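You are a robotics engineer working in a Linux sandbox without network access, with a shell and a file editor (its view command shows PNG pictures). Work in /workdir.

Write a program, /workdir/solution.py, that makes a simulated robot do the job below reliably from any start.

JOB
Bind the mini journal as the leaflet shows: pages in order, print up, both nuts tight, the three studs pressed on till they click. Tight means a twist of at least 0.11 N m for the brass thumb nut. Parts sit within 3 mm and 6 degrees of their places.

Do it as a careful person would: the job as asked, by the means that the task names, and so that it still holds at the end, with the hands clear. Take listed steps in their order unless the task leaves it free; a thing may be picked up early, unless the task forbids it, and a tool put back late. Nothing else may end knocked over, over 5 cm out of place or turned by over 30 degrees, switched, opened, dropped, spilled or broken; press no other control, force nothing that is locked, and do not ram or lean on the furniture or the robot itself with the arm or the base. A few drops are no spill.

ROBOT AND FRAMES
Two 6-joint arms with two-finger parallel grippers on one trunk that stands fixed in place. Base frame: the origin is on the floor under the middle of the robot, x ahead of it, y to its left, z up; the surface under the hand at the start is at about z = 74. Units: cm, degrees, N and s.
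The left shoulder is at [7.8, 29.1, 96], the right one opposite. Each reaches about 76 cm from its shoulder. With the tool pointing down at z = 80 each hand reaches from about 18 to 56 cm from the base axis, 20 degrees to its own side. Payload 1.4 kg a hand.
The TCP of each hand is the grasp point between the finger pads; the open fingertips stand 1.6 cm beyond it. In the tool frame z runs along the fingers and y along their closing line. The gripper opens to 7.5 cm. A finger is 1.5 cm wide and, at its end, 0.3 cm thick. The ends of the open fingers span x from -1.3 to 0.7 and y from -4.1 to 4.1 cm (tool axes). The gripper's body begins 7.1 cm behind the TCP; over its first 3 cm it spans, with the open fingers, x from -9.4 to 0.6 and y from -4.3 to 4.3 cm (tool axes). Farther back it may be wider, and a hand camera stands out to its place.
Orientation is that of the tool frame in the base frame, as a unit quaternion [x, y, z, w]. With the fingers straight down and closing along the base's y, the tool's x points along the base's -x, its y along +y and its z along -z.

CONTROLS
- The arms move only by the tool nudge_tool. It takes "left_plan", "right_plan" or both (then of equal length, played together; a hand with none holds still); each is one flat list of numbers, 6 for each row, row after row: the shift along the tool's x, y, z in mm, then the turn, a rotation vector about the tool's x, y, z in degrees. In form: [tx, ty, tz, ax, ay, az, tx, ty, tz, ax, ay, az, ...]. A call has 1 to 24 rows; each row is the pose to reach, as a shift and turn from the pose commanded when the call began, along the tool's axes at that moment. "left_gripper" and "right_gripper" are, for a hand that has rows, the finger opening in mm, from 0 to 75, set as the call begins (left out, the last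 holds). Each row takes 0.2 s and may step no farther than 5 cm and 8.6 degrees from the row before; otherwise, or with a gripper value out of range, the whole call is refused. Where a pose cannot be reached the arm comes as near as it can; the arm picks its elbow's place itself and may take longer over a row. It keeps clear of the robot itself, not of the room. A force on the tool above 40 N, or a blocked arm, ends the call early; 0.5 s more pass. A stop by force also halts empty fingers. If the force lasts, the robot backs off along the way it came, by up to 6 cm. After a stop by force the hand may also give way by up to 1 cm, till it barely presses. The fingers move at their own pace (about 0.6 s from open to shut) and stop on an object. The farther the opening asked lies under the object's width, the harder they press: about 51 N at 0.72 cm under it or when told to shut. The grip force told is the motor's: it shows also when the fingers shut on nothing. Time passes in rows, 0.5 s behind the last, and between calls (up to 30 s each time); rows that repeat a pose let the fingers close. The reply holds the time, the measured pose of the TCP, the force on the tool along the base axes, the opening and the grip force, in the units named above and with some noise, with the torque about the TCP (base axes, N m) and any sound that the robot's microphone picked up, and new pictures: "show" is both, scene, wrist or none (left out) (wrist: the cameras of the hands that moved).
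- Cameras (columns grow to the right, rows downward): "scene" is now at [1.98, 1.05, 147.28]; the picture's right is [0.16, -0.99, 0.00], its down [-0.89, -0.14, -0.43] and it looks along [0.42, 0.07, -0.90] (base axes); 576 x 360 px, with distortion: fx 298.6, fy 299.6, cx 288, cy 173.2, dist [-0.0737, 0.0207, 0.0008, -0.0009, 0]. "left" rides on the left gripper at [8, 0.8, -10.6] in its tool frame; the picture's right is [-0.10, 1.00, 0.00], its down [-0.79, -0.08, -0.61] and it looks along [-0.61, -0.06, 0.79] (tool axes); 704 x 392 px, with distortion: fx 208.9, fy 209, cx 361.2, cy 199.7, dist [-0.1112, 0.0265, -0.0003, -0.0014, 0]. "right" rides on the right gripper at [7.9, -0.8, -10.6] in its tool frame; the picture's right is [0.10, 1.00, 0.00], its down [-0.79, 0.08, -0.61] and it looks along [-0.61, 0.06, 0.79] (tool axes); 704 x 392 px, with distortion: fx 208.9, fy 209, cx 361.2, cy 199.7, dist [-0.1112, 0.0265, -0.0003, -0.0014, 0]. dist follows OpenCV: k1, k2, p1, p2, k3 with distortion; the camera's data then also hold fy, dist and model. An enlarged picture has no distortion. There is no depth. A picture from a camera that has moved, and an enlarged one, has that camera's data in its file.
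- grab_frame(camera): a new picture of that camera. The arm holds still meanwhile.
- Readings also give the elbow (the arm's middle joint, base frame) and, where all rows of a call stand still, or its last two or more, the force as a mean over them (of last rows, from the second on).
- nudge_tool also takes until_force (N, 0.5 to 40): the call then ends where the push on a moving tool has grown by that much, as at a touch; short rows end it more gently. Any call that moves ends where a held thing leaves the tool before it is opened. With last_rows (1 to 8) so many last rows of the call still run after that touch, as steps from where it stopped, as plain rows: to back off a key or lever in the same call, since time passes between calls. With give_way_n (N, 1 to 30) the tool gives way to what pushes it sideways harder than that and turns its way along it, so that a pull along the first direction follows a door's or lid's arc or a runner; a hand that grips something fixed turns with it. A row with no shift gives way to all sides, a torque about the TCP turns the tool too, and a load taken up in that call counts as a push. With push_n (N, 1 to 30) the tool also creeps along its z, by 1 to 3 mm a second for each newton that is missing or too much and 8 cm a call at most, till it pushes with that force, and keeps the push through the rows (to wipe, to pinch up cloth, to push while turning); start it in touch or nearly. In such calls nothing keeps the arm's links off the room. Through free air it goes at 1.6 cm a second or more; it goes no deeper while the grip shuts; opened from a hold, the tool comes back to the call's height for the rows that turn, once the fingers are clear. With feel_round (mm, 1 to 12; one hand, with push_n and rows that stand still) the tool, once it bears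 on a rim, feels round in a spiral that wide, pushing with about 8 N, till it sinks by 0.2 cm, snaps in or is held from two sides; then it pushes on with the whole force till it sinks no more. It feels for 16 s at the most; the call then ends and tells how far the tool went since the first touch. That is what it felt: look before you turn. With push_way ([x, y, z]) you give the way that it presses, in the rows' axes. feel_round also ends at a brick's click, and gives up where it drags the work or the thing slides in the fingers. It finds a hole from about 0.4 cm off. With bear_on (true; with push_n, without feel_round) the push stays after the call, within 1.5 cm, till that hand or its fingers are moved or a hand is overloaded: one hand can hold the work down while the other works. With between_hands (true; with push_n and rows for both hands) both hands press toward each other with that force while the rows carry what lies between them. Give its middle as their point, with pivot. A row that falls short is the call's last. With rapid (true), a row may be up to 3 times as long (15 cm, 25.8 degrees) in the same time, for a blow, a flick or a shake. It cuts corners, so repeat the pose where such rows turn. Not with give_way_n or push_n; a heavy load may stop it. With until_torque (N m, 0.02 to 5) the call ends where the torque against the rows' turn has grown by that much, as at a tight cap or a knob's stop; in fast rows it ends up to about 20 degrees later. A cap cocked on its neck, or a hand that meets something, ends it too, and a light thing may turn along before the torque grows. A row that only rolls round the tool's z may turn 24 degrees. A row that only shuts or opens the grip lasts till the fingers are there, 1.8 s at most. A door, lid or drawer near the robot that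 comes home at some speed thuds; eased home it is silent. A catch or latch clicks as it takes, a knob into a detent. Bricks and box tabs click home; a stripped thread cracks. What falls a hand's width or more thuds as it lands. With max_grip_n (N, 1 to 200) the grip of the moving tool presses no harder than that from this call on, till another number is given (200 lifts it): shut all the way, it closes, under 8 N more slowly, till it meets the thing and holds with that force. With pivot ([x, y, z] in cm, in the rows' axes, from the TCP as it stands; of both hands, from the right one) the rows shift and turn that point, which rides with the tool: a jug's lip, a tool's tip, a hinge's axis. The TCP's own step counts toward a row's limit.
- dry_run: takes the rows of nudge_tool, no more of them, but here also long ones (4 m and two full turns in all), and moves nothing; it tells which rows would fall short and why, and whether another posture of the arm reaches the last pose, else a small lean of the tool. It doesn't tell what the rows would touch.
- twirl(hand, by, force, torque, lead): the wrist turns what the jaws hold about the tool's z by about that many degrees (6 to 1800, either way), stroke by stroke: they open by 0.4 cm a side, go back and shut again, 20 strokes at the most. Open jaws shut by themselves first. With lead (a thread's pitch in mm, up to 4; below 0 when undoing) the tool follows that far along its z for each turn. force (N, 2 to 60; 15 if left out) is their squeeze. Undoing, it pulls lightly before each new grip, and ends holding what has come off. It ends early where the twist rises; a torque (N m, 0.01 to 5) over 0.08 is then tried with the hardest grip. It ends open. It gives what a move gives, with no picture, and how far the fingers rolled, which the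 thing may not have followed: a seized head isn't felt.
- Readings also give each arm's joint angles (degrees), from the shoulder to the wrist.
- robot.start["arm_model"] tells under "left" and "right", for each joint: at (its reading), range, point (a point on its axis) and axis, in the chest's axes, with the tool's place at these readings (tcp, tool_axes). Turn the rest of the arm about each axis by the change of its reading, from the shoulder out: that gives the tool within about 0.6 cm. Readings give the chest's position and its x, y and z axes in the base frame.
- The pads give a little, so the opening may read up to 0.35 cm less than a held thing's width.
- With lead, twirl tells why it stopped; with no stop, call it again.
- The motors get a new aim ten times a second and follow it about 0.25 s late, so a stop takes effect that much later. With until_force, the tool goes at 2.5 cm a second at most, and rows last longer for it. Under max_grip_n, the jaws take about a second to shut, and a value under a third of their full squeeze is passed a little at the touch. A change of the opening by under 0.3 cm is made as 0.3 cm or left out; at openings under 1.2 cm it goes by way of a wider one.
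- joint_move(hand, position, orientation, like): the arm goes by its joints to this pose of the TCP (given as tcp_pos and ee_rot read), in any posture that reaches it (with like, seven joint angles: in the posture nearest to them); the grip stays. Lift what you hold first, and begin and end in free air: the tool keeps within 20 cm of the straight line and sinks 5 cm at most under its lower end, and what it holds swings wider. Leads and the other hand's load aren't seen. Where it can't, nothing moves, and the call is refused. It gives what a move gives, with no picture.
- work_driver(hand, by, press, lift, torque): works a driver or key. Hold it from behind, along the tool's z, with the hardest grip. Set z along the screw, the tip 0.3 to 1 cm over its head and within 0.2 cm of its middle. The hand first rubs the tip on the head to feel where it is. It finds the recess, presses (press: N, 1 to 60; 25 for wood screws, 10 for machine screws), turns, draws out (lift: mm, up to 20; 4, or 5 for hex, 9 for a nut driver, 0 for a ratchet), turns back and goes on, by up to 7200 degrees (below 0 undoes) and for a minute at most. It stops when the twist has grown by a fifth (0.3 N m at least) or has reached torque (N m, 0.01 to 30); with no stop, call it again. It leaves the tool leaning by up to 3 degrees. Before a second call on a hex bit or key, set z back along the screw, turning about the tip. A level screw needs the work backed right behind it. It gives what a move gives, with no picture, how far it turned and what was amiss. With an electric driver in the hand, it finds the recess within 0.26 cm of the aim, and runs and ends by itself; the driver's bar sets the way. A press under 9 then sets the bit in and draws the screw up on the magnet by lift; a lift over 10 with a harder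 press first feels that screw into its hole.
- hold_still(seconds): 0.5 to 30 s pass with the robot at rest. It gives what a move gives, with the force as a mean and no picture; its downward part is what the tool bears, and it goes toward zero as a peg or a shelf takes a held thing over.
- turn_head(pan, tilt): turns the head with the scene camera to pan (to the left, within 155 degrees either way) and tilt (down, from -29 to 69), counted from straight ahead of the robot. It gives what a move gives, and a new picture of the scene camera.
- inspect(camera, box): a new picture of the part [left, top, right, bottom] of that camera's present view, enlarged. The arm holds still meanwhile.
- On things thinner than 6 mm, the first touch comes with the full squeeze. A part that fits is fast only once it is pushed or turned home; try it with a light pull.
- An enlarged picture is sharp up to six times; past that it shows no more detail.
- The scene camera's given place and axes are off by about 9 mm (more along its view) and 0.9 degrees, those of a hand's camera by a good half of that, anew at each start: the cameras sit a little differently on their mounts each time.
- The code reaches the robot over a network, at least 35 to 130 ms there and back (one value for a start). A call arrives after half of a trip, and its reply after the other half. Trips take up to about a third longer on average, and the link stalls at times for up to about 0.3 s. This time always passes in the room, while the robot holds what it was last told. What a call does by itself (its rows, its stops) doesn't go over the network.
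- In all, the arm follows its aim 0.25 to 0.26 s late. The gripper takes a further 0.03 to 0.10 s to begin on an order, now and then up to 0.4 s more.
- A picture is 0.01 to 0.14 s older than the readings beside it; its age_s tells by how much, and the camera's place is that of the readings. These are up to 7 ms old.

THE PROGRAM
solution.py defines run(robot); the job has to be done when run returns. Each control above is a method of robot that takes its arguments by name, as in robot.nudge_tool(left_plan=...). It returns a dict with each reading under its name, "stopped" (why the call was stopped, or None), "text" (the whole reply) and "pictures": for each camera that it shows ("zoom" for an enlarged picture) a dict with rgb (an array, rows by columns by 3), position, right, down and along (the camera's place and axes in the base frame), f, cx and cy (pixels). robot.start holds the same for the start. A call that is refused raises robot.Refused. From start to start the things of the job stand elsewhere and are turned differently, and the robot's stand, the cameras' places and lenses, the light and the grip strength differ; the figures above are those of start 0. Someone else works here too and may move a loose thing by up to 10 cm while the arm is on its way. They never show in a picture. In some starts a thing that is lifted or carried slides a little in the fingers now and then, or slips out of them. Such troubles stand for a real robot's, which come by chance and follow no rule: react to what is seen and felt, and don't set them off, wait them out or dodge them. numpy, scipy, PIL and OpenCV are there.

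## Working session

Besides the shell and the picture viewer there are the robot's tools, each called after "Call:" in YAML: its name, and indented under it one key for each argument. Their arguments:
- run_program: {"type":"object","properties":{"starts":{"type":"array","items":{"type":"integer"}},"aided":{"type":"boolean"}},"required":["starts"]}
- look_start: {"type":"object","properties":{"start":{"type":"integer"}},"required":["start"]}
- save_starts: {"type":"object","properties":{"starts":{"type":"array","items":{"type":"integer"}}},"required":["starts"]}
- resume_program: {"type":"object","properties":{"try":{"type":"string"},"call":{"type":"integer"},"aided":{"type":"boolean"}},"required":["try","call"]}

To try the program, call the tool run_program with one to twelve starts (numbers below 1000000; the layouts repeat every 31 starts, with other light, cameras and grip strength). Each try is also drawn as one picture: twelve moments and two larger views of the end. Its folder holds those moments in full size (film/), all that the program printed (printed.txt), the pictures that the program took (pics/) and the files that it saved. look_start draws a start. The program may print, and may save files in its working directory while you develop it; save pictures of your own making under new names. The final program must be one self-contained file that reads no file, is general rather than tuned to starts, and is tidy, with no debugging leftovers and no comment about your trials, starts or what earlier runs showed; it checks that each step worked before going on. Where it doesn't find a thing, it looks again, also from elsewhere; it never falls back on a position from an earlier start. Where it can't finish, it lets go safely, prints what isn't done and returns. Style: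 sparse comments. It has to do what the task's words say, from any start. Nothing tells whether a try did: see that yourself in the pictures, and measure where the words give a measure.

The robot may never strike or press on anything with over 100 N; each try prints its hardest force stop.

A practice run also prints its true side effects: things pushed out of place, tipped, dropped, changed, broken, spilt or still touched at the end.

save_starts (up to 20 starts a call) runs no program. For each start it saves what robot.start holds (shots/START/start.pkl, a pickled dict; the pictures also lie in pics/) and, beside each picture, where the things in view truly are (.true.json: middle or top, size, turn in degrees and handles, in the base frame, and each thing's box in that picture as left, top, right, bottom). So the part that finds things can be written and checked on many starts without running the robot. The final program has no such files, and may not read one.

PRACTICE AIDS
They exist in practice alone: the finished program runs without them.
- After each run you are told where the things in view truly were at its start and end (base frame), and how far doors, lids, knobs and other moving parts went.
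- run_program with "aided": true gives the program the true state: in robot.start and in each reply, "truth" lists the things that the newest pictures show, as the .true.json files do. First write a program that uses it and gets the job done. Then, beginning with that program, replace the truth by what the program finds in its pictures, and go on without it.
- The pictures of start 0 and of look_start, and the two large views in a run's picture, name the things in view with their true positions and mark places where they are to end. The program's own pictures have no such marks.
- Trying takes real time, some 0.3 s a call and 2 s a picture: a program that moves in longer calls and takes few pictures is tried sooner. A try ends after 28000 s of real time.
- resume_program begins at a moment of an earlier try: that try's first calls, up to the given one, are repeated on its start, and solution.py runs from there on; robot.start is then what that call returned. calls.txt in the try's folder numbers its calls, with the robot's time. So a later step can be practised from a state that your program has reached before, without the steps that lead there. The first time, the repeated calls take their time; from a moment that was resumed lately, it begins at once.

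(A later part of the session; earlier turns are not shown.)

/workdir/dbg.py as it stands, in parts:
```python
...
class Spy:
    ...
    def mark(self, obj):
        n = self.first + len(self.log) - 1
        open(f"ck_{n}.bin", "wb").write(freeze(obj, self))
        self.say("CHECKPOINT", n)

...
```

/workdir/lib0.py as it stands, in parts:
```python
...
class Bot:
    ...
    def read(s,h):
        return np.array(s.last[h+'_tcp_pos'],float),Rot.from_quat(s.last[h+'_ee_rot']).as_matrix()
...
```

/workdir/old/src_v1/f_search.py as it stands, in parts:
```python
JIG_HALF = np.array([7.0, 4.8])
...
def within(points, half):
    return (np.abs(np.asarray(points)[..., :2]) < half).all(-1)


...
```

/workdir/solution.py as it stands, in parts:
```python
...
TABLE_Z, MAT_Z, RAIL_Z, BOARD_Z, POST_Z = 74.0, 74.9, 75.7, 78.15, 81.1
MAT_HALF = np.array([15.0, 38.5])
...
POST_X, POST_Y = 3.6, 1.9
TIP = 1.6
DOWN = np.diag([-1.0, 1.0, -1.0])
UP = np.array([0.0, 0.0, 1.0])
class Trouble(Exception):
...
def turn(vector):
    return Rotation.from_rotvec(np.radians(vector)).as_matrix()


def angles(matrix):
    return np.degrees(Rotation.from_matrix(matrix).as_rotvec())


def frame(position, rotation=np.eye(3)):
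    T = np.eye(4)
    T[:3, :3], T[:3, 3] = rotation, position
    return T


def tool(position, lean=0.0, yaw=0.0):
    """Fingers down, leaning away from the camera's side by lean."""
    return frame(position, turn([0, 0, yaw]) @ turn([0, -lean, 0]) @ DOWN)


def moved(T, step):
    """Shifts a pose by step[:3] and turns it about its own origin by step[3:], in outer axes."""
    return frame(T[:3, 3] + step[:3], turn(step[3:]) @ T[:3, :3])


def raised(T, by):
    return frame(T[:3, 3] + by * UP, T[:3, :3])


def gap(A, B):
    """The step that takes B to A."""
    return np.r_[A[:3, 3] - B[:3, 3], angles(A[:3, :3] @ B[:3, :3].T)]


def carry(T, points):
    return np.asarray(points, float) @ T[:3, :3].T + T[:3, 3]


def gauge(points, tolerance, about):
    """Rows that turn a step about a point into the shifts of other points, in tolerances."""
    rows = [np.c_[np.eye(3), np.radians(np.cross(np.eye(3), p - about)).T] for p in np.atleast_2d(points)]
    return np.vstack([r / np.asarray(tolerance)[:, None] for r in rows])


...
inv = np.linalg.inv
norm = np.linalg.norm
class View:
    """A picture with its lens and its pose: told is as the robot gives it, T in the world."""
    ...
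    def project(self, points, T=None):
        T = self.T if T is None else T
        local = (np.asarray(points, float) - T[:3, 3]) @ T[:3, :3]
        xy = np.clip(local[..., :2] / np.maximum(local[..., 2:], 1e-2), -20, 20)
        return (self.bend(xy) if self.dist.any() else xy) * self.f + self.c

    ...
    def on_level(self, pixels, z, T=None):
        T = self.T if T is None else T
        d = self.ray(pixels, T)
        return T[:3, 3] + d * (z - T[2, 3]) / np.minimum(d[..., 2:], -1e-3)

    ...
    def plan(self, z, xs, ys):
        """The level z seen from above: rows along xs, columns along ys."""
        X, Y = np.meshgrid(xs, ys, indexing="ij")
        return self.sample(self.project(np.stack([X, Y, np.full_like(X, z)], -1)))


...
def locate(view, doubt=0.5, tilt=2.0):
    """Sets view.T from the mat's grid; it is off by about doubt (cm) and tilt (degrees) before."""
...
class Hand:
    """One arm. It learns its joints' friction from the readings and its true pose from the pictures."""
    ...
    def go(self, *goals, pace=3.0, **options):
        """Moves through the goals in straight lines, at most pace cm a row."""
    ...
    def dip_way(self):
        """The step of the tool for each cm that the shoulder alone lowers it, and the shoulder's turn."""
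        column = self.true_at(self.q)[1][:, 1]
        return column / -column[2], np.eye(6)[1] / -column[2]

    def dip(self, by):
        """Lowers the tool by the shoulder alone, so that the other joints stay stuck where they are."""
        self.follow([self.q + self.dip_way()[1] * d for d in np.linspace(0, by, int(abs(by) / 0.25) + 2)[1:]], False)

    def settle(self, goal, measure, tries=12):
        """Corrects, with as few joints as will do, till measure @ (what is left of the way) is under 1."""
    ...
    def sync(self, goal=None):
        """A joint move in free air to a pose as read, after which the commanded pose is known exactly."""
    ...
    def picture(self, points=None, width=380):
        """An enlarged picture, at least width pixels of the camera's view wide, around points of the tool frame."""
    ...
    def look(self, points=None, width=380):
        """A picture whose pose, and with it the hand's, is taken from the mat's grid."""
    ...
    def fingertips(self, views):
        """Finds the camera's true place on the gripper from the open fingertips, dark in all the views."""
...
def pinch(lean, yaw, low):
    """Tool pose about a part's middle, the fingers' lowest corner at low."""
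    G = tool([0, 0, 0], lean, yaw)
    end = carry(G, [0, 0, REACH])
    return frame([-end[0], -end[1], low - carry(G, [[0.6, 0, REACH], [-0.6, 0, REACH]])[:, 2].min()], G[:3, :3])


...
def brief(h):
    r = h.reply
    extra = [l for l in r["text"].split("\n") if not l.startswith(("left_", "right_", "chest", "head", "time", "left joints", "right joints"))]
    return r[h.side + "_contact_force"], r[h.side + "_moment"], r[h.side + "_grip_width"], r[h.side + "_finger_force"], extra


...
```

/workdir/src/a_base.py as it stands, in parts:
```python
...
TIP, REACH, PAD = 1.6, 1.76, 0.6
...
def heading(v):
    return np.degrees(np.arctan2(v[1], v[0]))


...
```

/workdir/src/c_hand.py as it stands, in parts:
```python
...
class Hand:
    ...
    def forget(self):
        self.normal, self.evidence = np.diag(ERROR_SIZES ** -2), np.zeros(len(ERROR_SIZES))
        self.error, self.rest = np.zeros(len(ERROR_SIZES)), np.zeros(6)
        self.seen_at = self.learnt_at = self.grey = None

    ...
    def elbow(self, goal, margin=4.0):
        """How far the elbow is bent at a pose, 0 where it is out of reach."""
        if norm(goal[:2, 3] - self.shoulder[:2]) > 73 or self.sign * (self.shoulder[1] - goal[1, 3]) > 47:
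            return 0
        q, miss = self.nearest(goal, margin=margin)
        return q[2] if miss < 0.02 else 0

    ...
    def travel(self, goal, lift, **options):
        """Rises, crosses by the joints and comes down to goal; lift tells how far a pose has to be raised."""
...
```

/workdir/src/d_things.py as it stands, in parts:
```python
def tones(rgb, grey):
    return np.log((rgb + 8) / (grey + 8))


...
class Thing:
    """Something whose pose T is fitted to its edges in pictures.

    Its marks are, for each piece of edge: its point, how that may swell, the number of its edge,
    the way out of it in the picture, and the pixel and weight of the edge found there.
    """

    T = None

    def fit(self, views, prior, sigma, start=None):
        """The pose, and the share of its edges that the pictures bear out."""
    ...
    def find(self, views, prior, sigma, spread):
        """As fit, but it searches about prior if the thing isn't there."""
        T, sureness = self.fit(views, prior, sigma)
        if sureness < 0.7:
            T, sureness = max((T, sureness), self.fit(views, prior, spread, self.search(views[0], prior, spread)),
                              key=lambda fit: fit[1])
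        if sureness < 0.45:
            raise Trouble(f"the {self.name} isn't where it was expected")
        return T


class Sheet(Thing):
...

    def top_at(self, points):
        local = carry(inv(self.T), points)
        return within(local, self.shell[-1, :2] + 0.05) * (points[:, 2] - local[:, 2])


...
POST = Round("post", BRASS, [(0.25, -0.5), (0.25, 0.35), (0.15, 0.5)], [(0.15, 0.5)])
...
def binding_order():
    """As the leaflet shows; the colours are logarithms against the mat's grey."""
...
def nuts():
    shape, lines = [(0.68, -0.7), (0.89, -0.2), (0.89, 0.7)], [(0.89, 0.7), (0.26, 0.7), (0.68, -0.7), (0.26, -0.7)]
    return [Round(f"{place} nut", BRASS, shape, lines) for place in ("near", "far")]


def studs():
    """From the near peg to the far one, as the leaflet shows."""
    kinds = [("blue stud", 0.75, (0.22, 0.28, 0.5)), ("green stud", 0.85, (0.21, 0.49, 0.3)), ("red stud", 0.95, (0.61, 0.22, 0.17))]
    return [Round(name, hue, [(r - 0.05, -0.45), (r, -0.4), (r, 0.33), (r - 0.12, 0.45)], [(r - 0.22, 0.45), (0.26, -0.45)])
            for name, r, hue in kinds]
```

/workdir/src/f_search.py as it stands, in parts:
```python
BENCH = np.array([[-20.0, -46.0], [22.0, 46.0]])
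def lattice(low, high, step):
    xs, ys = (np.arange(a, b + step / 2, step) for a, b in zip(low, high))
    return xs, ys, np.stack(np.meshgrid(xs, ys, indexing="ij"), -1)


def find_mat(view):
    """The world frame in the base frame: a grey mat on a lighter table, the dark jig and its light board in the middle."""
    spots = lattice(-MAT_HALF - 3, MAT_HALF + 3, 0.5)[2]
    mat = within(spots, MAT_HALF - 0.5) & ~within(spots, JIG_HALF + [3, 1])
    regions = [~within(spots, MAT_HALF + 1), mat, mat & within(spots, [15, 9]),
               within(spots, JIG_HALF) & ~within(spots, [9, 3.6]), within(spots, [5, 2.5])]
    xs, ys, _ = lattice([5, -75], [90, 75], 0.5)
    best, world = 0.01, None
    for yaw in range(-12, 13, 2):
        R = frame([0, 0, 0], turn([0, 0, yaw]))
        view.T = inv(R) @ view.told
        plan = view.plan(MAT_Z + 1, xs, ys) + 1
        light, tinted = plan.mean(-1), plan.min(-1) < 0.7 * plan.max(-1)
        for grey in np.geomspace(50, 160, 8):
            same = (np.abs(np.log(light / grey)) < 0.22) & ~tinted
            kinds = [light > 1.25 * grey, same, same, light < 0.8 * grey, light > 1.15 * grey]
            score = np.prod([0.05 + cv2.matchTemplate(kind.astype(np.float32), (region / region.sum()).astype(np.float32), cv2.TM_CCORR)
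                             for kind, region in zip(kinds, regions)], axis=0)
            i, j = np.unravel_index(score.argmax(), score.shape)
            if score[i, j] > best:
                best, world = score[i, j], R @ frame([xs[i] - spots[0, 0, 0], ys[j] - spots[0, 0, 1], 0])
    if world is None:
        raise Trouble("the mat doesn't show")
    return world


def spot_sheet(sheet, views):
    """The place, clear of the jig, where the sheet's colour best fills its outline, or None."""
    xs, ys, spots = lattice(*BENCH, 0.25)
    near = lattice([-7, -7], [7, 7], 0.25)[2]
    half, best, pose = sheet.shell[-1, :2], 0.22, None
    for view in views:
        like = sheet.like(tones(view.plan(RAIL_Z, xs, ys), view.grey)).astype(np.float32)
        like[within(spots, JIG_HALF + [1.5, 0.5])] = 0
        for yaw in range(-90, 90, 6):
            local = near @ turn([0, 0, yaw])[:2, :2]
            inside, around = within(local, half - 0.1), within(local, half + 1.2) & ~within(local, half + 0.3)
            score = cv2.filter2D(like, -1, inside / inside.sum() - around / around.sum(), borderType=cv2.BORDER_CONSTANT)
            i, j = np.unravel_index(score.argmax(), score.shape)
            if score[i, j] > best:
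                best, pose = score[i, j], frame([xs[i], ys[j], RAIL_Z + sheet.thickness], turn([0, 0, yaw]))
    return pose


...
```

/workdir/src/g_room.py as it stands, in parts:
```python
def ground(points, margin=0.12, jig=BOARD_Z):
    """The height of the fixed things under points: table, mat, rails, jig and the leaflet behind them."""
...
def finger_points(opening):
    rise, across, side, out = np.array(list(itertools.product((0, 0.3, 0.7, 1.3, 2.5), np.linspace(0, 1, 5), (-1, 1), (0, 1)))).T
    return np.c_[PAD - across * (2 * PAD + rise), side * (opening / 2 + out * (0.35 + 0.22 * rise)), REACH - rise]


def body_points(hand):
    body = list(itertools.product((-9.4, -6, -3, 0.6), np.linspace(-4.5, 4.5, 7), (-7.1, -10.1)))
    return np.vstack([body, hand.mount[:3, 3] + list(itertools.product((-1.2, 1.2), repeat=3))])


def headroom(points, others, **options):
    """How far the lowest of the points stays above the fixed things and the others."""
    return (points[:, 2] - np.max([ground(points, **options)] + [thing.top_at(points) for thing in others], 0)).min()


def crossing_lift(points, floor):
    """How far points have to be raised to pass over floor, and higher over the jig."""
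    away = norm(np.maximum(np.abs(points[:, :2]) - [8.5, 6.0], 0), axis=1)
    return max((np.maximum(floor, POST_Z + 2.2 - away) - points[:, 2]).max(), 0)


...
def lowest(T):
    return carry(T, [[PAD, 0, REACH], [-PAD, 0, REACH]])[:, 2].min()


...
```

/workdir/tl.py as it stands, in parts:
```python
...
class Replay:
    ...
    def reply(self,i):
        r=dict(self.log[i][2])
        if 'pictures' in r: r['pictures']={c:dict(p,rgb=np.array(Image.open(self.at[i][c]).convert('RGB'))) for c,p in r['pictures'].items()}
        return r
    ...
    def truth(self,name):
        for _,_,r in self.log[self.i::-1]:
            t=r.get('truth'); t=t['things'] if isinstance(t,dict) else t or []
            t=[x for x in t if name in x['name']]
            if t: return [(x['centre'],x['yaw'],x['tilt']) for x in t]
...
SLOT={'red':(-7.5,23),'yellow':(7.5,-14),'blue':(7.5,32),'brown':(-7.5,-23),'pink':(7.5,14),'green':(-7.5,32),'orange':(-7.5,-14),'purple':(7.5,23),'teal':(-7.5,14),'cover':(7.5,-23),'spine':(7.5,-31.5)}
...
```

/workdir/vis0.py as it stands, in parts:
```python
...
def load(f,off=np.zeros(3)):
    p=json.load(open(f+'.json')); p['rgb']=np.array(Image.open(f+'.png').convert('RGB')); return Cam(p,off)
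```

```bash
cd /workdir && cat > src/h_bench.py <<'E'


PARKED = np.array([24.0, 40.0, 100.0])
STEADY, LOOSE = [0.1, 0.1, 0.1, 1, 1, 1], [0.1, 0.1, 0.2, 1, 3, 1]
SLIPPED = [0.6, 0.2, 0.4, 2, 8, 3]


class Bench:
    """What is known of the things on the bench, and the moves that all steps share. One hand works at a time."""

    def __init__(self, robot):
        self.robot = robot
        self.hands = [Hand(robot, side) for side in ("left", "right")]
        self.sheets, self.nuts, self.studs = binding_order(), nuts(), studs()
        self.things, self.done = self.sheets + self.nuts + self.studs, []
        self.hand = self.load = self.hold = None
        self.board = np.eye(4)
        self.head_turns = itertools.cycle([(0, 58), (8, 64), (-8, 53)])

    def others(self, thing):
        return [other for other in self.things if other is not thing and other.T is not None]

    def prepare(self):
        for hand in self.hands:
            hand.travel(tool(PARKED * [1, hand.sign, 1]), lambda T: 0, opening=7.5)
            hand.sync()
        view = self.survey()[0]
        R = turn([0, 0, heading((view.T @ inv(view.told))[:3, 0])])
        for hand in self.hands:
            hand.world = frame((view.T[:3, 3] - R @ view.told[:3, 3]) * [1, 1, 0], R)
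        for hand in self.hands[::-1]:
            self.use(hand)
            self.calibrate()

    def head_views(self):
        pan, tilt = next(self.head_turns)
        whole = View(self.robot.turn_head(pan=pan, tilt=tilt)["pictures"]["scene"])
        world, views = inv(find_mat(whole)), []
        for y in (0, 28, -28):
            uv = whole.project([[x, y + dy, MAT_Z] for x in BENCH[:, 0] for dy in (-17, 17)], world @ whole.told)
            box = np.clip([uv.min(0), uv.max(0)], 0, whole.size).astype(int).ravel().tolist()
            view = View(self.robot.inspect(camera="scene", box=box)["pictures"]["zoom"])
            view.T = world @ view.told
            views.append(locate(view, 1.0, 2.0))
            world = view.T @ inv(view.told)
        return views

    def survey(self):
        """Looks over the bench from the head for all that is still loose."""
        self.park()
        for _ in range(6):
            try:
                views = self.head_views()
                break
            except Trouble:
                continue
        else:
            raise Trouble("the mat doesn't show")
        for thing in self.things:
            if thing not in self.done:
                T = thing.spot(views, self.others(thing))
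                if thing.T is None or (T is not None and norm(T[:2, 3] - thing.T[:2, 3]) > 1.5):
                    thing.T = T
        return views

    def calibrate(self):
        """Finds the camera's place on the hand and the hand's over the mat, and checks both on the posts."""
        hand, tips = self.hand, [[PAD, y, TIP] for y in (-4.8, 4.8)]
        views = [hand.picture(carry(hand.pose, tips), 100)]
        for x, y, z in ((-9, 7, 89), (-11, 12, 91), (-7, 4, 88), (-12, 1, 90)):
            hand.forget()
            try:
                self.cross(self.vantage([x, y * hand.sign, z]))
                views.append(hand.picture(carry(hand.pose, tips), 100))
                hand.fingertips(views)
                hand.look([x + 4, y * hand.sign, MAT_Z])
                self.cross(self.vantage([-2, POST_Y, 86]))
                if self.measure_posts(hand.look([0, POST_Y, BOARD_Z])):
                    return
            except Trouble as trouble:
                say("calibrate", trouble)  #D
                continue
        raise Trouble(f"the {hand.side} hand can't find its place over the mat")

    def vantage(self, point):
        for lean in range(0, 41, 10):
            if self.hand.elbow(tool(point, lean)) > 45:
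                return tool(point, lean)
        raise Trouble("a place to look from is out of reach")

    def measure_posts(self, view):
        fits = [POST.fit([view], self.board @ frame([x, POST_Y, POST_Z - 0.5]), [0.2, 0.2, 0.01, 0.1, 0.1, 0.1])
                for x in (-POST_X, POST_X)]
        near, far = (T[:3, 3] for T, _ in fits)
        say("posts", near[:2], far[:2], fits[0][1], fits[1][1], view.support, self.robot.truth("back board"))  #D
        if min(sureness for _, sureness in fits) < 0.4 or abs(norm(far - near) - 2 * POST_X) > 0.15:
            return False
        R = turn([0, 0, heading(far - near)])
        self.board = frame(((near + far) / 2 - R @ [0, POST_Y, 0]) * [1, 1, 0], R)
        return True

    def park(self):
        if self.hand is not None:
            self.cross(self.hand.world @ tool(PARKED * [1, self.hand.sign, 1]))
            self.hand = None

    def use(self, hand):
        if hand is not self.hand:
            self.park()
            self.hand = hand

    def cross(self, goal, opening=None):
        """Goes to goal over everything on the bench, low with a load so that a slip does no harm."""
        points = np.vstack([finger_points(max(self.hand.width, opening or 0)), body_points(self.hand)])
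        if self.load is not None:
            points = np.vstack([points, carry(self.hold, self.load.shell)])
        floor = 81.0 if self.load is None else 78.5
        self.hand.travel(goal, lambda T: crossing_lift(carry(T, points), floor), opening=opening)

    def see(self, thing, T):
        view = self.hand.look(carry(T, 1.2 * thing.shell))
        self.support = view.support  #D
        return [view if isinstance(thing, Sheet) else self.hand.picture(T[:3, 3], 120)]

    def grasp(self, thing, force):
        if not -0.6 < self.hand.grip(0, force) - thing.width < 0.35:
            raise Trouble(f"the fingers missed the {thing.name}")
        self.load, self.hold = thing, inv(self.hand.pose) @ thing.T

    def watch(self, sigma):
        """Sees where the load sits in the fingers now, and gives its pose."""
        if self.hand.width < self.load.width - 0.6:
            raise Trouble(f"the {self.load.name} slipped out")
        views = self.see(self.load, self.hand.pose @ self.hold)
        T = self.load.find(views, self.hand.pose @ self.hold, sigma, SLIPPED)
        say("   watch", T[:3, 3], "slip", gap(T, self.hand.pose @ self.hold), self.load.sure, self.support)  #D
        self.hold = inv(self.hand.pose) @ T
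        return T

    def line_up(self, entry, points, tolerance, height):
        """Brings the load to where a dip by height takes these points of it to their places at entry."""
        hand = self.hand
        for _ in range(8):
            self.watch(STEADY)
            way = hand.dip_way()[0]
            goal = moved(entry @ inv(self.hold), -height * way)
            measure = gauge(carry(entry, points), tolerance, goal[:3, 3]) @ (np.eye(6) + np.outer(way, np.eye(6)[2]))
            measure, miss = np.vstack([measure, np.diag([0, 0, 3, 0.4, 0.4, 0.1])[2:]]), gap(goal, hand.pose)
            say("   line", measure @ miss, hand.q[2])  #D
            if norm(measure @ miss) < 1.2:
                return
            if norm(miss[:3]) > 0.6:
                hand.go(goal, pace=0.7)
            else:
                hand.settle(goal, measure, 4)
        self.watch(STEADY)

    def set_down(self, T):
        self.cross(raised(T, 1.2) @ inv(self.hold))
        self.watch(STEADY)
        self.hand.go(raised(T, 0.1) @ inv(self.hold), pace=0.5)
        self.let_go(T)

    def let_go(self, T):
        thing, self.load = self.load, None
        thing.T = T
        self.hand.grip(thing.width + 0.9)
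        self.hand.go(raised(self.hand.pose, 4), slack=9)
E
cat > src/i_sheets.py <<'E'


def rail_stops(bench, sheet):
    """Free places on the rails, the nearest to the jig first."""
    spots = lattice(*np.outer([-1, 1], sheet.shell[-1, :2] + [0.6, 2.2]), 0.5)[2].reshape(-1, 2)
    spots, others = np.c_[spots, np.full(len(spots), 0.2)], bench.others(sheet)
    places = [frame([x, side * y, RAIL_Z + sheet.thickness]) for y in np.arange(10.5 + sheet.width / 2, 35 - sheet.width / 2, 1.5)
              for x in (-7.5, 7.5) for side in (-1, 1)]
    return [T for T in places if (ground(carry(T, sheet.shell * [0.5, 1, 1])) == RAIL_Z).all()
            and headroom(carry(T, spots - (sheet.thickness + 0.15) * UP), others) >= 0
            and max(other.top_at(carry(T, spots)).max() for other in others) == 0]


def sheet_grip(bench, sheet, source, target):
    """The cost, hand and grip of the easiest way to carry a sheet. Leaning and a stretched arm cost precision."""
    best, others = (np.inf, None, None), bench.others(sheet)
    fingers = np.vstack([finger_points(sheet.width + extra) for extra in (-0.2, 0.9, 1.9)])
    for lean, shift in itertools.product(range(0, 50, 5), (0, -1.5, 1.5)):
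        cost = lean / 10 + abs(shift) / 2
        if cost >= best[0]:
            continue
        room = headroom(carry(source @ pinch(lean, 0, -sheet.thickness, shift), fingers), others)
        grip = pinch(lean, 0, -sheet.thickness - min(room, 0.3), shift)
        if room < -0.07:
            continue
        for hand in bench.hands:
            bend = hand.elbow(target @ grip)
            total = cost + max(60 - bend, 0) / 10 + 2 * (room < 0.4)
            if bend > 25 and total < best[0] and all(hand.elbow(raised(T @ grip, up)) > 15 for T, up in ((source, 0), (source, 4), (target, 3))):
                best = total, hand, grip
    return best


def sheet_route(bench, sheet, seat):
    """The hand, the grip and, where the sheet is better taken anew on the way, a stop on the rails."""
    cost, hand, grip = sheet_grip(bench, sheet, sheet.T, seat)
    best = cost - 1, hand, grip, None
    for stop in rail_stops(bench, sheet)[::2] if cost > 3 else []:
        onward = sheet_grip(bench, sheet, stop, seat)[0]
        if onward < best[0]:
            cost, hand, grip = sheet_grip(bench, sheet, sheet.T, stop)
            if onward + 0.1 * cost < best[0]:
                best = onward + 0.1 * cost, hand, grip, stop
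    if best[1] is None:
        raise Trouble(f"there is no way to take the {sheet.name}")
    say("==", sheet.name, best[0], best[1].side, "lean", tilt(best[2] @ frame([0, 0, 0], DOWN)), best[2][:3, 3], None if best[3] is None else best[3][:2, 3])  #D
    return best[1:]


def see_lying(bench, sheet):
    """Measures the sheet's pose. Gives how far it is from where it was thought to be."""
    before, sheet.T = sheet.T, None
    views = bench.see(sheet, before)
    T = sheet.find(views, before, [0.5, 0.5, 0.3, 3, 3, 4], [1.2, 1.2, 0.6, 5, 5, 8])
    say("   lying", T[:3, 3], angles(T[:3, :3]), sheet.sure, bench.support)  #D
    for z in np.array([RAIL_Z, MAT_Z, TABLE_Z]) + sheet.thickness:
        if abs(T[2, 3] - z) < 0.14 and tilt(T) < 2:
            flat = frame([*T[:2, 3], z], turn([0, 0, heading(T[:3, 0])]))
            T = sheet.fit(views, flat, [0.5, 0.5, 0.02, 0.1, 0.1, 3])[0]
    sheet.T = T
    return norm(gap(T, before) * [1, 1, 4, 0.2, 0.2, 0.1])


def take_sheet(bench, sheet, grip):
    """Pinches the sheet by its long edges, unless it doesn't lie as planned."""
    hand = bench.hand
    bench.cross(raised(sheet.T @ grip, 2.5), opening=sheet.width + 1.9)
    hand.sync()
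    if see_lying(bench, sheet) > 1:
        return False
    hand.go(raised(sheet.T @ grip, 0.1), pace=1.5)
    if see_lying(bench, sheet) > 1:
        return False
    hand.settle(sheet.T @ grip, np.diag(1 / np.array([0.5, 0.25, 0.12, 1.2, 2, 1.5])))
    if lowest(grip) > -sheet.thickness - 0.1:
        hand.dip(0.25)
    bench.grasp(sheet, 12)
    T = bench.watch([0.3, 0.3, 0.05, 0.5, 0.5, 2])
    say("   took", hand.width, "depth", T[2, 3] - sheet.thickness - lowest(hand.pose))  #D
    return True


def thread_sheet(bench, sheet, seat):
    """Puts the sheet's holes over the posts and lowers it onto the stack."""
    hand, level = bench.hand, seat[2, 3] - sheet.thickness
    entry = raised(seat, POST_Z - 0.1 - level)
    bench.cross(raised(entry, 1.85) @ inv(bench.hold))
    for _ in range(4):
        bench.line_up(entry, sheet.holes, [0.08, 0.08, 0.22], 0.55)
        hand.dip(min((hand.pose @ bench.hold)[2, 3] - entry[2, 3] + 0.45, lowest(hand.pose) - level - 0.15))
        off = carry(bench.watch(LOOSE), sheet.holes) - carry(entry, sheet.holes)
        say("   dip", off.ravel(), hand.reply[hand.side + "_contact_force"])  #D
        if off[:, 2].max() < -sheet.thickness - 0.05 and norm(off[:, :2], axis=1).max() < 0.2:
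            break
        hand.go(raised(hand.pose, 1.3), pace=0.7)
    else:
        raise Trouble(f"the {sheet.name} doesn't go onto the posts")
    drop = min(lowest(hand.pose), (hand.pose @ bench.hold)[2, 3] - sheet.thickness) - level - 0.15
    hand.go(moved(hand.pose, np.r_[-off.mean(0)[:2], -drop, 0, 0, 0]), pace=0.5, learn=False)
    bench.let_go(seat)


def bind_sheet(bench, sheet):
    """One move toward binding the sheet. Tells whether it now lies on the stack."""
    top = BOARD_Z + sum(s.thickness for s in bench.sheets[:bench.sheets.index(sheet) + 1])
    seat = bench.board @ frame([0, POST_Y - sheet.holes[0, 1], top])
    hand, grip, stop = sheet_route(bench, sheet, seat)
    bench.use(hand)
    if not take_sheet(bench, sheet, grip):
        return False
    if stop is not None:
        bench.set_down(stop)
        return False
    thread_sheet(bench, sheet, seat)
    views, sheet.T = bench.see(sheet, seat), None
    sheet.T = sheet.find(views, seat, [0.1, 0.1, 0.1, 1, 1, 1], [0.6, 0.6, 0.6, 6, 6, 6])
    off = carry(sheet.T, sheet.holes) - carry(seat, sheet.holes)
    say("   laid", off.ravel(), angles(sheet.T[:3, :3]), sheet.sure, bench.support)  #D
    bench.measure_posts(views[0])
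    return np.abs(off).max() < 0.3
E
python3 - <<'E'
def sub(f,a,b):
    s=open(f).read(); assert s.count(a)==1,(f,a,s.count(a)); open(f,'w').write(s.replace(a,b))
sub('src/d_things.py','''        if sureness < 0.45:
''','''        self.sure = sureness  #D
        if sureness < 0.45:
''')
s=open('src/f_search.py').read()
i=s.index('def spot_sheet')
open('src/c_search.py','w').write(s[:i].rstrip()+'\n')
import os; os.remove('src/f_search.py')
sub('src/d_things.py','''    def top_at(self, points):
        local =''','''    def spot(self, views, others):
        """The place, clear of the jig, where its colour best fills its outline, or None."""
        xs, ys, spots = lattice(*BENCH, 0.25)
        near = lattice([-7, -7], [7, 7], 0.25)[2]
        half, best, pose = self.shell[-1, :2], 0.22, None
        for view in views:
            like = self.like(tones(view.plan(RAIL_Z, xs, ys), view.grey)).astype(np.float32)
            like[within(spots, JIG_HALF + [1.5, 0.5])] = 0
            for yaw in range(-90, 90, 6):
                local = near @ turn([0, 0, yaw])[:2, :2]
                inside, around = within(local, half - 0.1), within(local, half + 1.2) & ~within(local, half + 0.3)
                score = cv2.filter2D(like, -1, inside / inside.sum() - around / around.sum(), borderType=cv2.BORDER_CONSTANT)
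                i, j = np.unravel_index(score.argmax(), score.shape)
                if score[i, j] > best:
                    best, pose = score[i, j], frame([xs[i], ys[j], RAIL_Z + self.thickness], turn([0, 0, yaw]))
        self.score = best  #D
        return pose

    def top_at(self, points):
        local =''')
sub('src/d_things.py','''    def top_at(self, points):
        return (norm''','''    def spot(self, views, others):
        """The place, clear of the jig and the others, where a blob best has its colour and size, or None."""
        best, pose = np.inf, None
        for view in views:
            mask = cv2.GaussianBlur(self.like(view.rgb, view.grey).astype(np.float32), (0, 0), 1.0) > 0.5
            _, _, stats, middles = cv2.connectedComponentsWithStats(mask.astype(np.uint8))
            for (_, _, width, height, area), middle in zip(stats[1:], middles[1:]):
                place = view.on_level(middle, MAT_Z + self.height / 2)
                if not within(place, MAT_HALF):
                    place = view.on_level(middle, TABLE_Z + self.height / 2)
                hull = cv2.convexHull(view.project(self.shell + place).astype(np.float32))
                size = area / max(cv2.contourArea(hull), 1)
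                spread = max(width, height) / max(np.ptp(hull, axis=0).max(), 1)
                free = ((place[:2] > BENCH[0]) & (place[:2] < BENCH[1])).all() and not within(place, JIG_HALF + [4, 0])
                free = free and not any(other.top_at(place[None]) for other in others)
                misfit = abs(np.log(size)) + abs(np.log(spread))
                if free and view.inside(middle, 8) and 0.3 < size < 1.6 and spread < 1.4 and misfit < best:
                    best, pose = misfit, frame(place)
        self.score = best  #D
        return pose

    def top_at(self, points):
        return (norm''')
E
cat > x1.py <<'E'


def main(robot):
    bench = Bench(robot)
    bench.prepare()
    for t in bench.things:
        say(t.name, None if t.T is None else t.T[:3, 3], t.score)
    say(bench.hands[0].world[:2, 3], robot.truth("back board"), robot.truth("nut"), robot.truth("stud"))
    for sheet in bench.sheets:
        for attempt in range(4):
            if bind_sheet(bench, sheet):
                break
        else:
            return
        bench.done.append(sheet)
    bench.park()
    mark(bench)
E
sed -i 's/self.head_turns = itertools.cycle(\[(0, 58), (8, 64), (-8, 53)\])/self.head_turns = [(0, 58), (8, 64), (-8, 53)]/; s/pan, tilt = next(self.head_turns)/pan, tilt = self.head_turns[0]\n        self.head_turns.append(self.head_turns.pop(0))/' src/h_bench.py
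cat > build.sh <<'E'
#!/bin/bash
# build.sh [exp.py [RUNNO CALL]]; lines ending in #D are dropped from the final build
cd /workdir
if [ -n "$1" ]; then cat src/[a-y]_*.py $1 dbg.py > solution.py; else cat src/[a-z]_*.py | grep -v '#D$' > solution.py; fi
if [ -n "$2" ]; then echo "RESUME = ($3, '$(base64 -w0 runs/$(printf %03d $((10#$2)))_*/ck_$3.bin)')" >> solution.py; fi
python3 -m py_compile solution.py
E
ls src; ./build.sh x1.py
python3 - <<'E'
exec(open('tl.py').read())
say=lambda *a:print(*a)
class Rb: pass
r=Rb(); r.start=pickle.load(open('shots/17/start.pkl','rb'))
for o in ((37.5,8.5),(52.5,8.5),(47.5,13.5),(47.5,-6.5)):
    b=Bench(r); print(o)
    for h in b.hands: h.world=frame([-o[0],-o[1],0])
    for s in b.sheets: s.T=frame([*SLOT[s.name.split()[0]],RAIL_Z+s.thickness])
    t=time.time()
    for s in b.sheets:
        seat=frame([0,0,79.5])
        for k in range(3):
            h,g,stop=sheet_route(b,s,seat)
            if stop is None: break
            s.T=stop
        s.T=seat
    print(time.time()-t)
E
```

```text
a_base.py
b_view.py
c_hand.py
c_search.py
d_things.py
g_room.py
h_bench.py
i_sheets.py
(37.5, 8.5)
== red page -1.0 left lean 0.0 [0.  0.  1.3] None
== yellow page 0.0 left lean 9.999999999999975 [-0.31  0.    1.38] None
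== blue page -1.0 left lean 0.0 [0.  0.  1.3] None
== brown page -0.5 left lean 4.999999999999919 [-0.15  0.    1.21] None
== pink page -1.0 left lean 0.0 [0.  0.  1.3] None
== green page -1.0 left lean 0.0 [0.  0.  1.3] None
== orange page -1.0 left lean 0.0 [0.  0.  1.3] None
== purple page -1.0 left lean 0.0 [0.  0.  1.3] None
== teal page -1.0 left lean 0.0 [0.  0.  1.3] None
== cover 0.5 right lean 15.000000000000018 [-0.46  0.    1.32] None
== spine strip 0.5 right lean 15.000000000000018 [-0.46  0.    1.4 ] None
0.2550618648529053
(52.5, 8.5)
== red page 0.7601945275941198 left lean 15.000000000000018 [-0.46  0.    1.4 ] None
== yellow page 2.21019452759412 left lean 45.00000000000001 [-1.24  0.    1.21] [-7.5  22.23]
== yellow page 0.7601945275941198 left lean 15.000000000000018 [-0.46  0.    1.4 ] None
== blue page 0.7601945275941198 left lean 15.000000000000018 [-0.46  0.    1.4 ] None
== brown page 2.0966494448345303 left lean 34.999999999999986 [-1.01  0.    1.19] [ 7.5  31.27]
== brown page 0.7466494448345302 left lean 15.000000000000018 [-0.46  0.    1.26] None
== pink page 0.7601945275941198 left lean 15.000000000000018 [-0.46  0.    1.4 ] None
== green page 0.7601945275941198 left lean 15.000000000000018 [-0.46  0.    1.4 ] None
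== orange page 0.7601945275941198 left lean 15.000000000000018 [-0.46  0.    1.4 ] None
== purple page 0.7601945275941198 left lean 15.000000000000018 [-0.46  0.    1.4 ] None
== teal page 0.7601945275941198 left lean 15.000000000000018 [-0.46  0.    1.4 ] None
== cover 1.9535178819144796 right lean 20.00000000000001 [-0.6   0.    1.32] [ -7.5  -13.38]
== cover 0.7535178819144797 left lean 15.000000000000018 [-0.46  0.    1.32] None
== spine strip 1.9101945275941197 right lean 15.000000000000018 [-0.46  0.    1.4 ] [ -7.5 -11.4]
== spine strip 0.7601945275941198 left lean 15.000000000000018 [-0.46  0.    1.4 ] None
21.04408025741577
(47.5, 13.5)
== red page -0.9291291539675427 left lean 0.0 [0.  0.  1.3] None
== yellow page 1.5 left lean 24.99999999999999 [-0.74  0.    1.39] None
== blue page 0.0 left lean 9.999999999999975 [-0.31  0.    1.38] None
== brown page 0.0 left lean 9.999999999999975 [-0.31  0.    1.24] None
== pink page -0.5 left lean 4.999999999999919 [-0.15  0.    1.35] None
== green page -0.9291291539675427 left lean 0.0 [0.  0.  1.3] None
== orange page -0.9291291539675427 left lean 0.0 [0.  0.  1.3] None
== purple page -0.5 left lean 4.999999999999919 [-0.15  0.    1.35] None
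== teal page -0.9291291539675427 left lean 0.0 [0.  0.  1.3] None
== cover 0.21237961059324278 right lean 15.000000000000018 [-0.46  0.    1.32] [ -7.5  -13.38]
== cover -0.9376203894067572 left lean 0.0 [0.   0.   1.22] None
== spine strip 0.12087084603245728 right lean 4.999999999999919 [-0.15  0.    1.35] [ -7.5 -11.4]
== spine strip -0.9291291539675427 left lean 0.0 [0.  0.  1.3] None
10.603997945785522
(47.5, -6.5)
== red page 2.0 left lean 29.999999999999993 [-0.88  0.    1.36] None
== yellow page 0.0 right lean 9.999999999999975 [-0.31  0.    1.38] None
== blue page 2.0 left lean 29.999999999999993 [-0.88  0.    1.36] None
== brown page 0.0 right lean 9.999999999999975 [-0.31  0.    1.24] None
== pink page 2.0 left lean 29.999999999999993 [-0.88  0.    1.36] None
== green page 2.0 left lean 29.999999999999993 [-0.88  0.    1.36] None
== orange page 0.0 right lean 9.999999999999975 [-0.31  0.    1.38] None
== purple page 2.0 left lean 29.999999999999993 [-0.88  0.    1.36] None
== teal page 0.0 right lean 9.999999999999975 [-0.31  0.    1.38] None
== cover 0.0 right lean 9.999999999999975 [-0.31  0.    1.3 ] None
== spine strip 0.0 right lean 9.999999999999975 [-0.31  0.    1.38] None
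1.5775959491729736
```

```bash
cd /workdir && sed -i 's/\[::2\] if cost > 3 else/[::2] if cost > 2.7 else/; s/best = cost - 1, hand, grip, None/best = cost - 0.6, hand, grip, None/' src/i_sheets.py && ./build.sh x1.py
```

```text
(no output)
```

Call:
run_program:
  starts: [8,12,3]
  aided: true

```text
start 8: the program ran to its end; ended at 36 s after 21 calls; force stops 0; side effects: none; picture: runs/034_start8/film.png
truly, at the start (base frame, cm): red page middle [45.0, 31.5, 75.8], turned -90.0 degrees; yellow page middle [60.0, -5.4, 75.8], turned -90.0 degrees; blue page middle [60.0, 40.5, 75.8], turned -90.0 degrees; brown page middle [45.0, -14.4, 75.8], turned -90.0 degrees; pink page middle [60.0, 22.5, 75.8], turned -90.0 degrees; green page middle [45.0, 40.6, 75.8], turned -90.0 degrees; orange page middle [45.0, -5.5, 75.8], turned -90.0 degrees; purple page middle [60.0, 31.6, 75.8], turned -90.0 degrees; teal page middle [45.0, 22.5, 75.8], turned -90.0 degrees; rose-printed cover middle [60.0, -14.5, 76.0], turned -90.0 degrees; dark spine strip middle [60.0, -23.0, 75.8], turned -90.0 degrees; red cover stud middle [52.8, 0.4, 75.3], turned 122.0 degrees; green cover stud middle [36.0, 9.1, 74.4], turned 99.0 degrees; blue cover stud middle [43.4, -28.3, 75.3], turned -153.0 degrees; brass thumb nut middle [41.0, 1.9, 75.6], turned -167.0 degrees; journal back board middle [52.5, 8.5, 79.5], turned -90.0 degrees
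truly, at the end (base frame, cm): red page middle [45.0, 31.5, 75.8], turned -90.0 degrees; yellow page middle [60.0, -5.4, 75.8], turned -90.0 degrees; blue page middle [60.0, 40.5, 75.8], turned -90.0 degrees; brown page middle [45.0, -14.4, 75.8], turned -90.0 degrees; pink page middle [60.0, 22.5, 75.8], turned -90.0 degrees; green page middle [45.0, 40.6, 75.8], turned -90.0 degrees; orange page middle [45.0, -5.5, 75.8], turned -90.0 degrees; purple page middle [60.0, 31.6, 75.8], turned -90.0 degrees; teal page middle [45.0, 22.5, 75.8], turned -90.0 degrees; rose-printed cover middle [60.0, -14.5, 76.0], turned -90.0 degrees; dark spine strip middle [60.0, -23.0, 75.8], turned -90.0 degrees; red cover stud middle [52.8, 0.4, 75.3], turned 122.0 degrees; green cover stud middle [36.0, 9.1, 74.4], turned 99.0 degrees; blue cover stud middle [43.4, -28.3, 75.3], turned -153.0 degrees; brass thumb nut middle [41.0, 1.9, 75.6], turned -167.0 degrees; journal back board middle [52.5, 8.5, 79.5], turned -90.0 degrees
EXC <run_path>.Trouble: the right hand can't find its place over the mat

start 12: the program ran to its end; ended at 59 s after 28 calls; force stops 0; side effects: none; picture: runs/034_start12/film.png
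truly, at the start (base frame, cm): red page middle [40.0, 16.5, 75.8], turned -90.0 degrees; yellow page middle [55.0, -20.4, 75.8], turned -90.0 degrees; blue page middle [55.0, 25.5, 75.8], turned -90.0 degrees; brown page middle [40.0, -29.4, 75.8], turned -90.0 degrees; pink page middle [55.0, 7.5, 75.8], turned -90.0 degrees; green page middle [40.0, 25.6, 75.8], turned -90.0 degrees; orange page middle [40.0, -20.5, 75.8], turned -90.0 degrees; purple page middle [55.0, 16.6, 75.8], turned -90.0 degrees; teal page middle [40.0, 7.5, 75.8], turned -90.0 degrees; rose-printed cover middle [55.0, -29.5, 76.0], turned -90.0 degrees; dark spine strip middle [55.0, -38.0, 75.8], turned -90.0 degrees; red cover stud middle [48.4, -14.0, 75.3], turned -167.0 degrees; green cover stud middle [31.2, -20.3, 74.4], turned -126.0 degrees; blue cover stud middle [45.2, -37.3, 75.3], turned -105.0 degrees; brass thumb nut middle [33.7, -14.4, 75.6], turned 60.0 degrees; journal back board middle [47.5, -6.5, 79.5], turned -90.0 degrees
truly, at the end (base frame, cm): red page middle [40.0, 16.5, 75.8], turned -90.0 degrees; yellow page middle [55.0, -20.4, 75.8], turned -90.0 degrees; blue page middle [55.0, 25.5, 75.8], turned -90.0 degrees; brown page middle [40.0, -29.4, 75.8], turned -90.0 degrees; pink page middle [55.0, 7.5, 75.8], turned -90.0 degrees; green page middle [40.0, 25.6, 75.8], turned -90.0 degrees; orange page middle [40.0, -20.5, 75.8], turned -90.0 degrees; purple page middle [55.0, 16.6, 75.8], turned -90.0 degrees; teal page middle [40.0, 7.5, 75.8], turned -90.0 degrees; rose-printed cover middle [55.0, -29.5, 76.0], turned -90.0 degrees; dark spine strip middle [55.0, -38.0, 75.8], turned -90.0 degrees; red cover stud middle [48.4, -14.0, 75.3], turned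 -167.0 degrees; green cover stud middle [31.2, -20.3, 74.4], turned -126.0 degrees; blue cover stud middle [45.2, -37.3, 75.3], turned -105.0 degrees; brass thumb nut middle [64.0, -6.3, 74.7], turned -16.0 degrees; brass thumb nut middle [33.7, -14.4, 75.6], turned 60.0 degrees
EXC <run_path>.Trouble: the right hand can't get there

start 3: the program ran to its end; ended at 395 s after 293 calls; force stops 0; side effects: none; picture: runs/034_start3/film.png
truly, at the start (base frame, cm): red page middle [30.0, 16.5, 75.8], turned -90.0 degrees; yellow page middle [45.0, -20.4, 75.8], turned -90.0 degrees; blue page middle [45.0, 25.5, 75.8], turned -90.0 degrees; brown page middle [30.0, -29.4, 75.8], turned -90.0 degrees; pink page middle [45.0, 7.5, 75.8], turned -90.0 degrees; green page middle [30.0, 25.6, 75.8], turned -90.0 degrees; orange page middle [30.0, -20.5, 75.8], turned -90.0 degrees; purple page middle [45.0, 16.6, 75.8], turned -90.0 degrees; teal page middle [30.0, 7.5, 75.8], turned -90.0 degrees; rose-printed cover middle [45.0, -29.5, 76.0], turned -90.0 degrees; dark spine strip middle [45.0, -38.0, 75.8], turned -90.0 degrees; red cover stud middle [20.8, -14.5, 74.4], turned -171.0 degrees; blue cover stud middle [41.1, -41.1, 75.3], turned 18.0 degrees; brass thumb nut middle [24.9, 0.5, 75.6], turned -95.0 degrees; brass thumb nut middle [54.9, -30.2, 74.7], turned 90.0 degrees; journal back board middle [37.5, -6.5, 79.5], turned -90.0 degrees
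truly, at the end (base frame, cm): red page middle [37.6, -6.5, 78.2], turned -90.0 degrees; yellow page middle [37.5, -6.4, 78.4], turned -91.0 degrees; blue page middle [37.5, -6.5, 78.5], turned -90.0 degrees; brown page middle [37.4, -6.5, 78.7], turned -90.0 degrees; pink page middle [37.4, -6.4, 79.0], turned -91.0 degrees; green page middle [37.6, -6.3, 79.1], turned -90.0 degrees; orange page middle [37.5, -6.4, 79.3], turned -90.0 degrees; purple page middle [37.4, -6.4, 79.4], turned -90.0 degrees; teal page middle [37.5, -6.4, 79.6], turned -90.0 degrees; rose-printed cover middle [45.0, -29.5, 76.0], turned -90.0 degrees; dark spine strip middle [45.0, -38.0, 75.8], turned -90.0 degrees; red cover stud middle [20.8, -14.5, 74.4], turned -171.0 degrees; blue cover stud middle [41.1, -41.1, 75.3], turned 18.0 degrees; brass thumb nut middle [24.9, 0.5, 75.6], turned -95.0 degrees; brass thumb nut middle [54.9, -30.2, 74.7], turned 90.0 degrees; journal back board middle [37.5, -6.5, 79.5], turned -90.0 degrees
```

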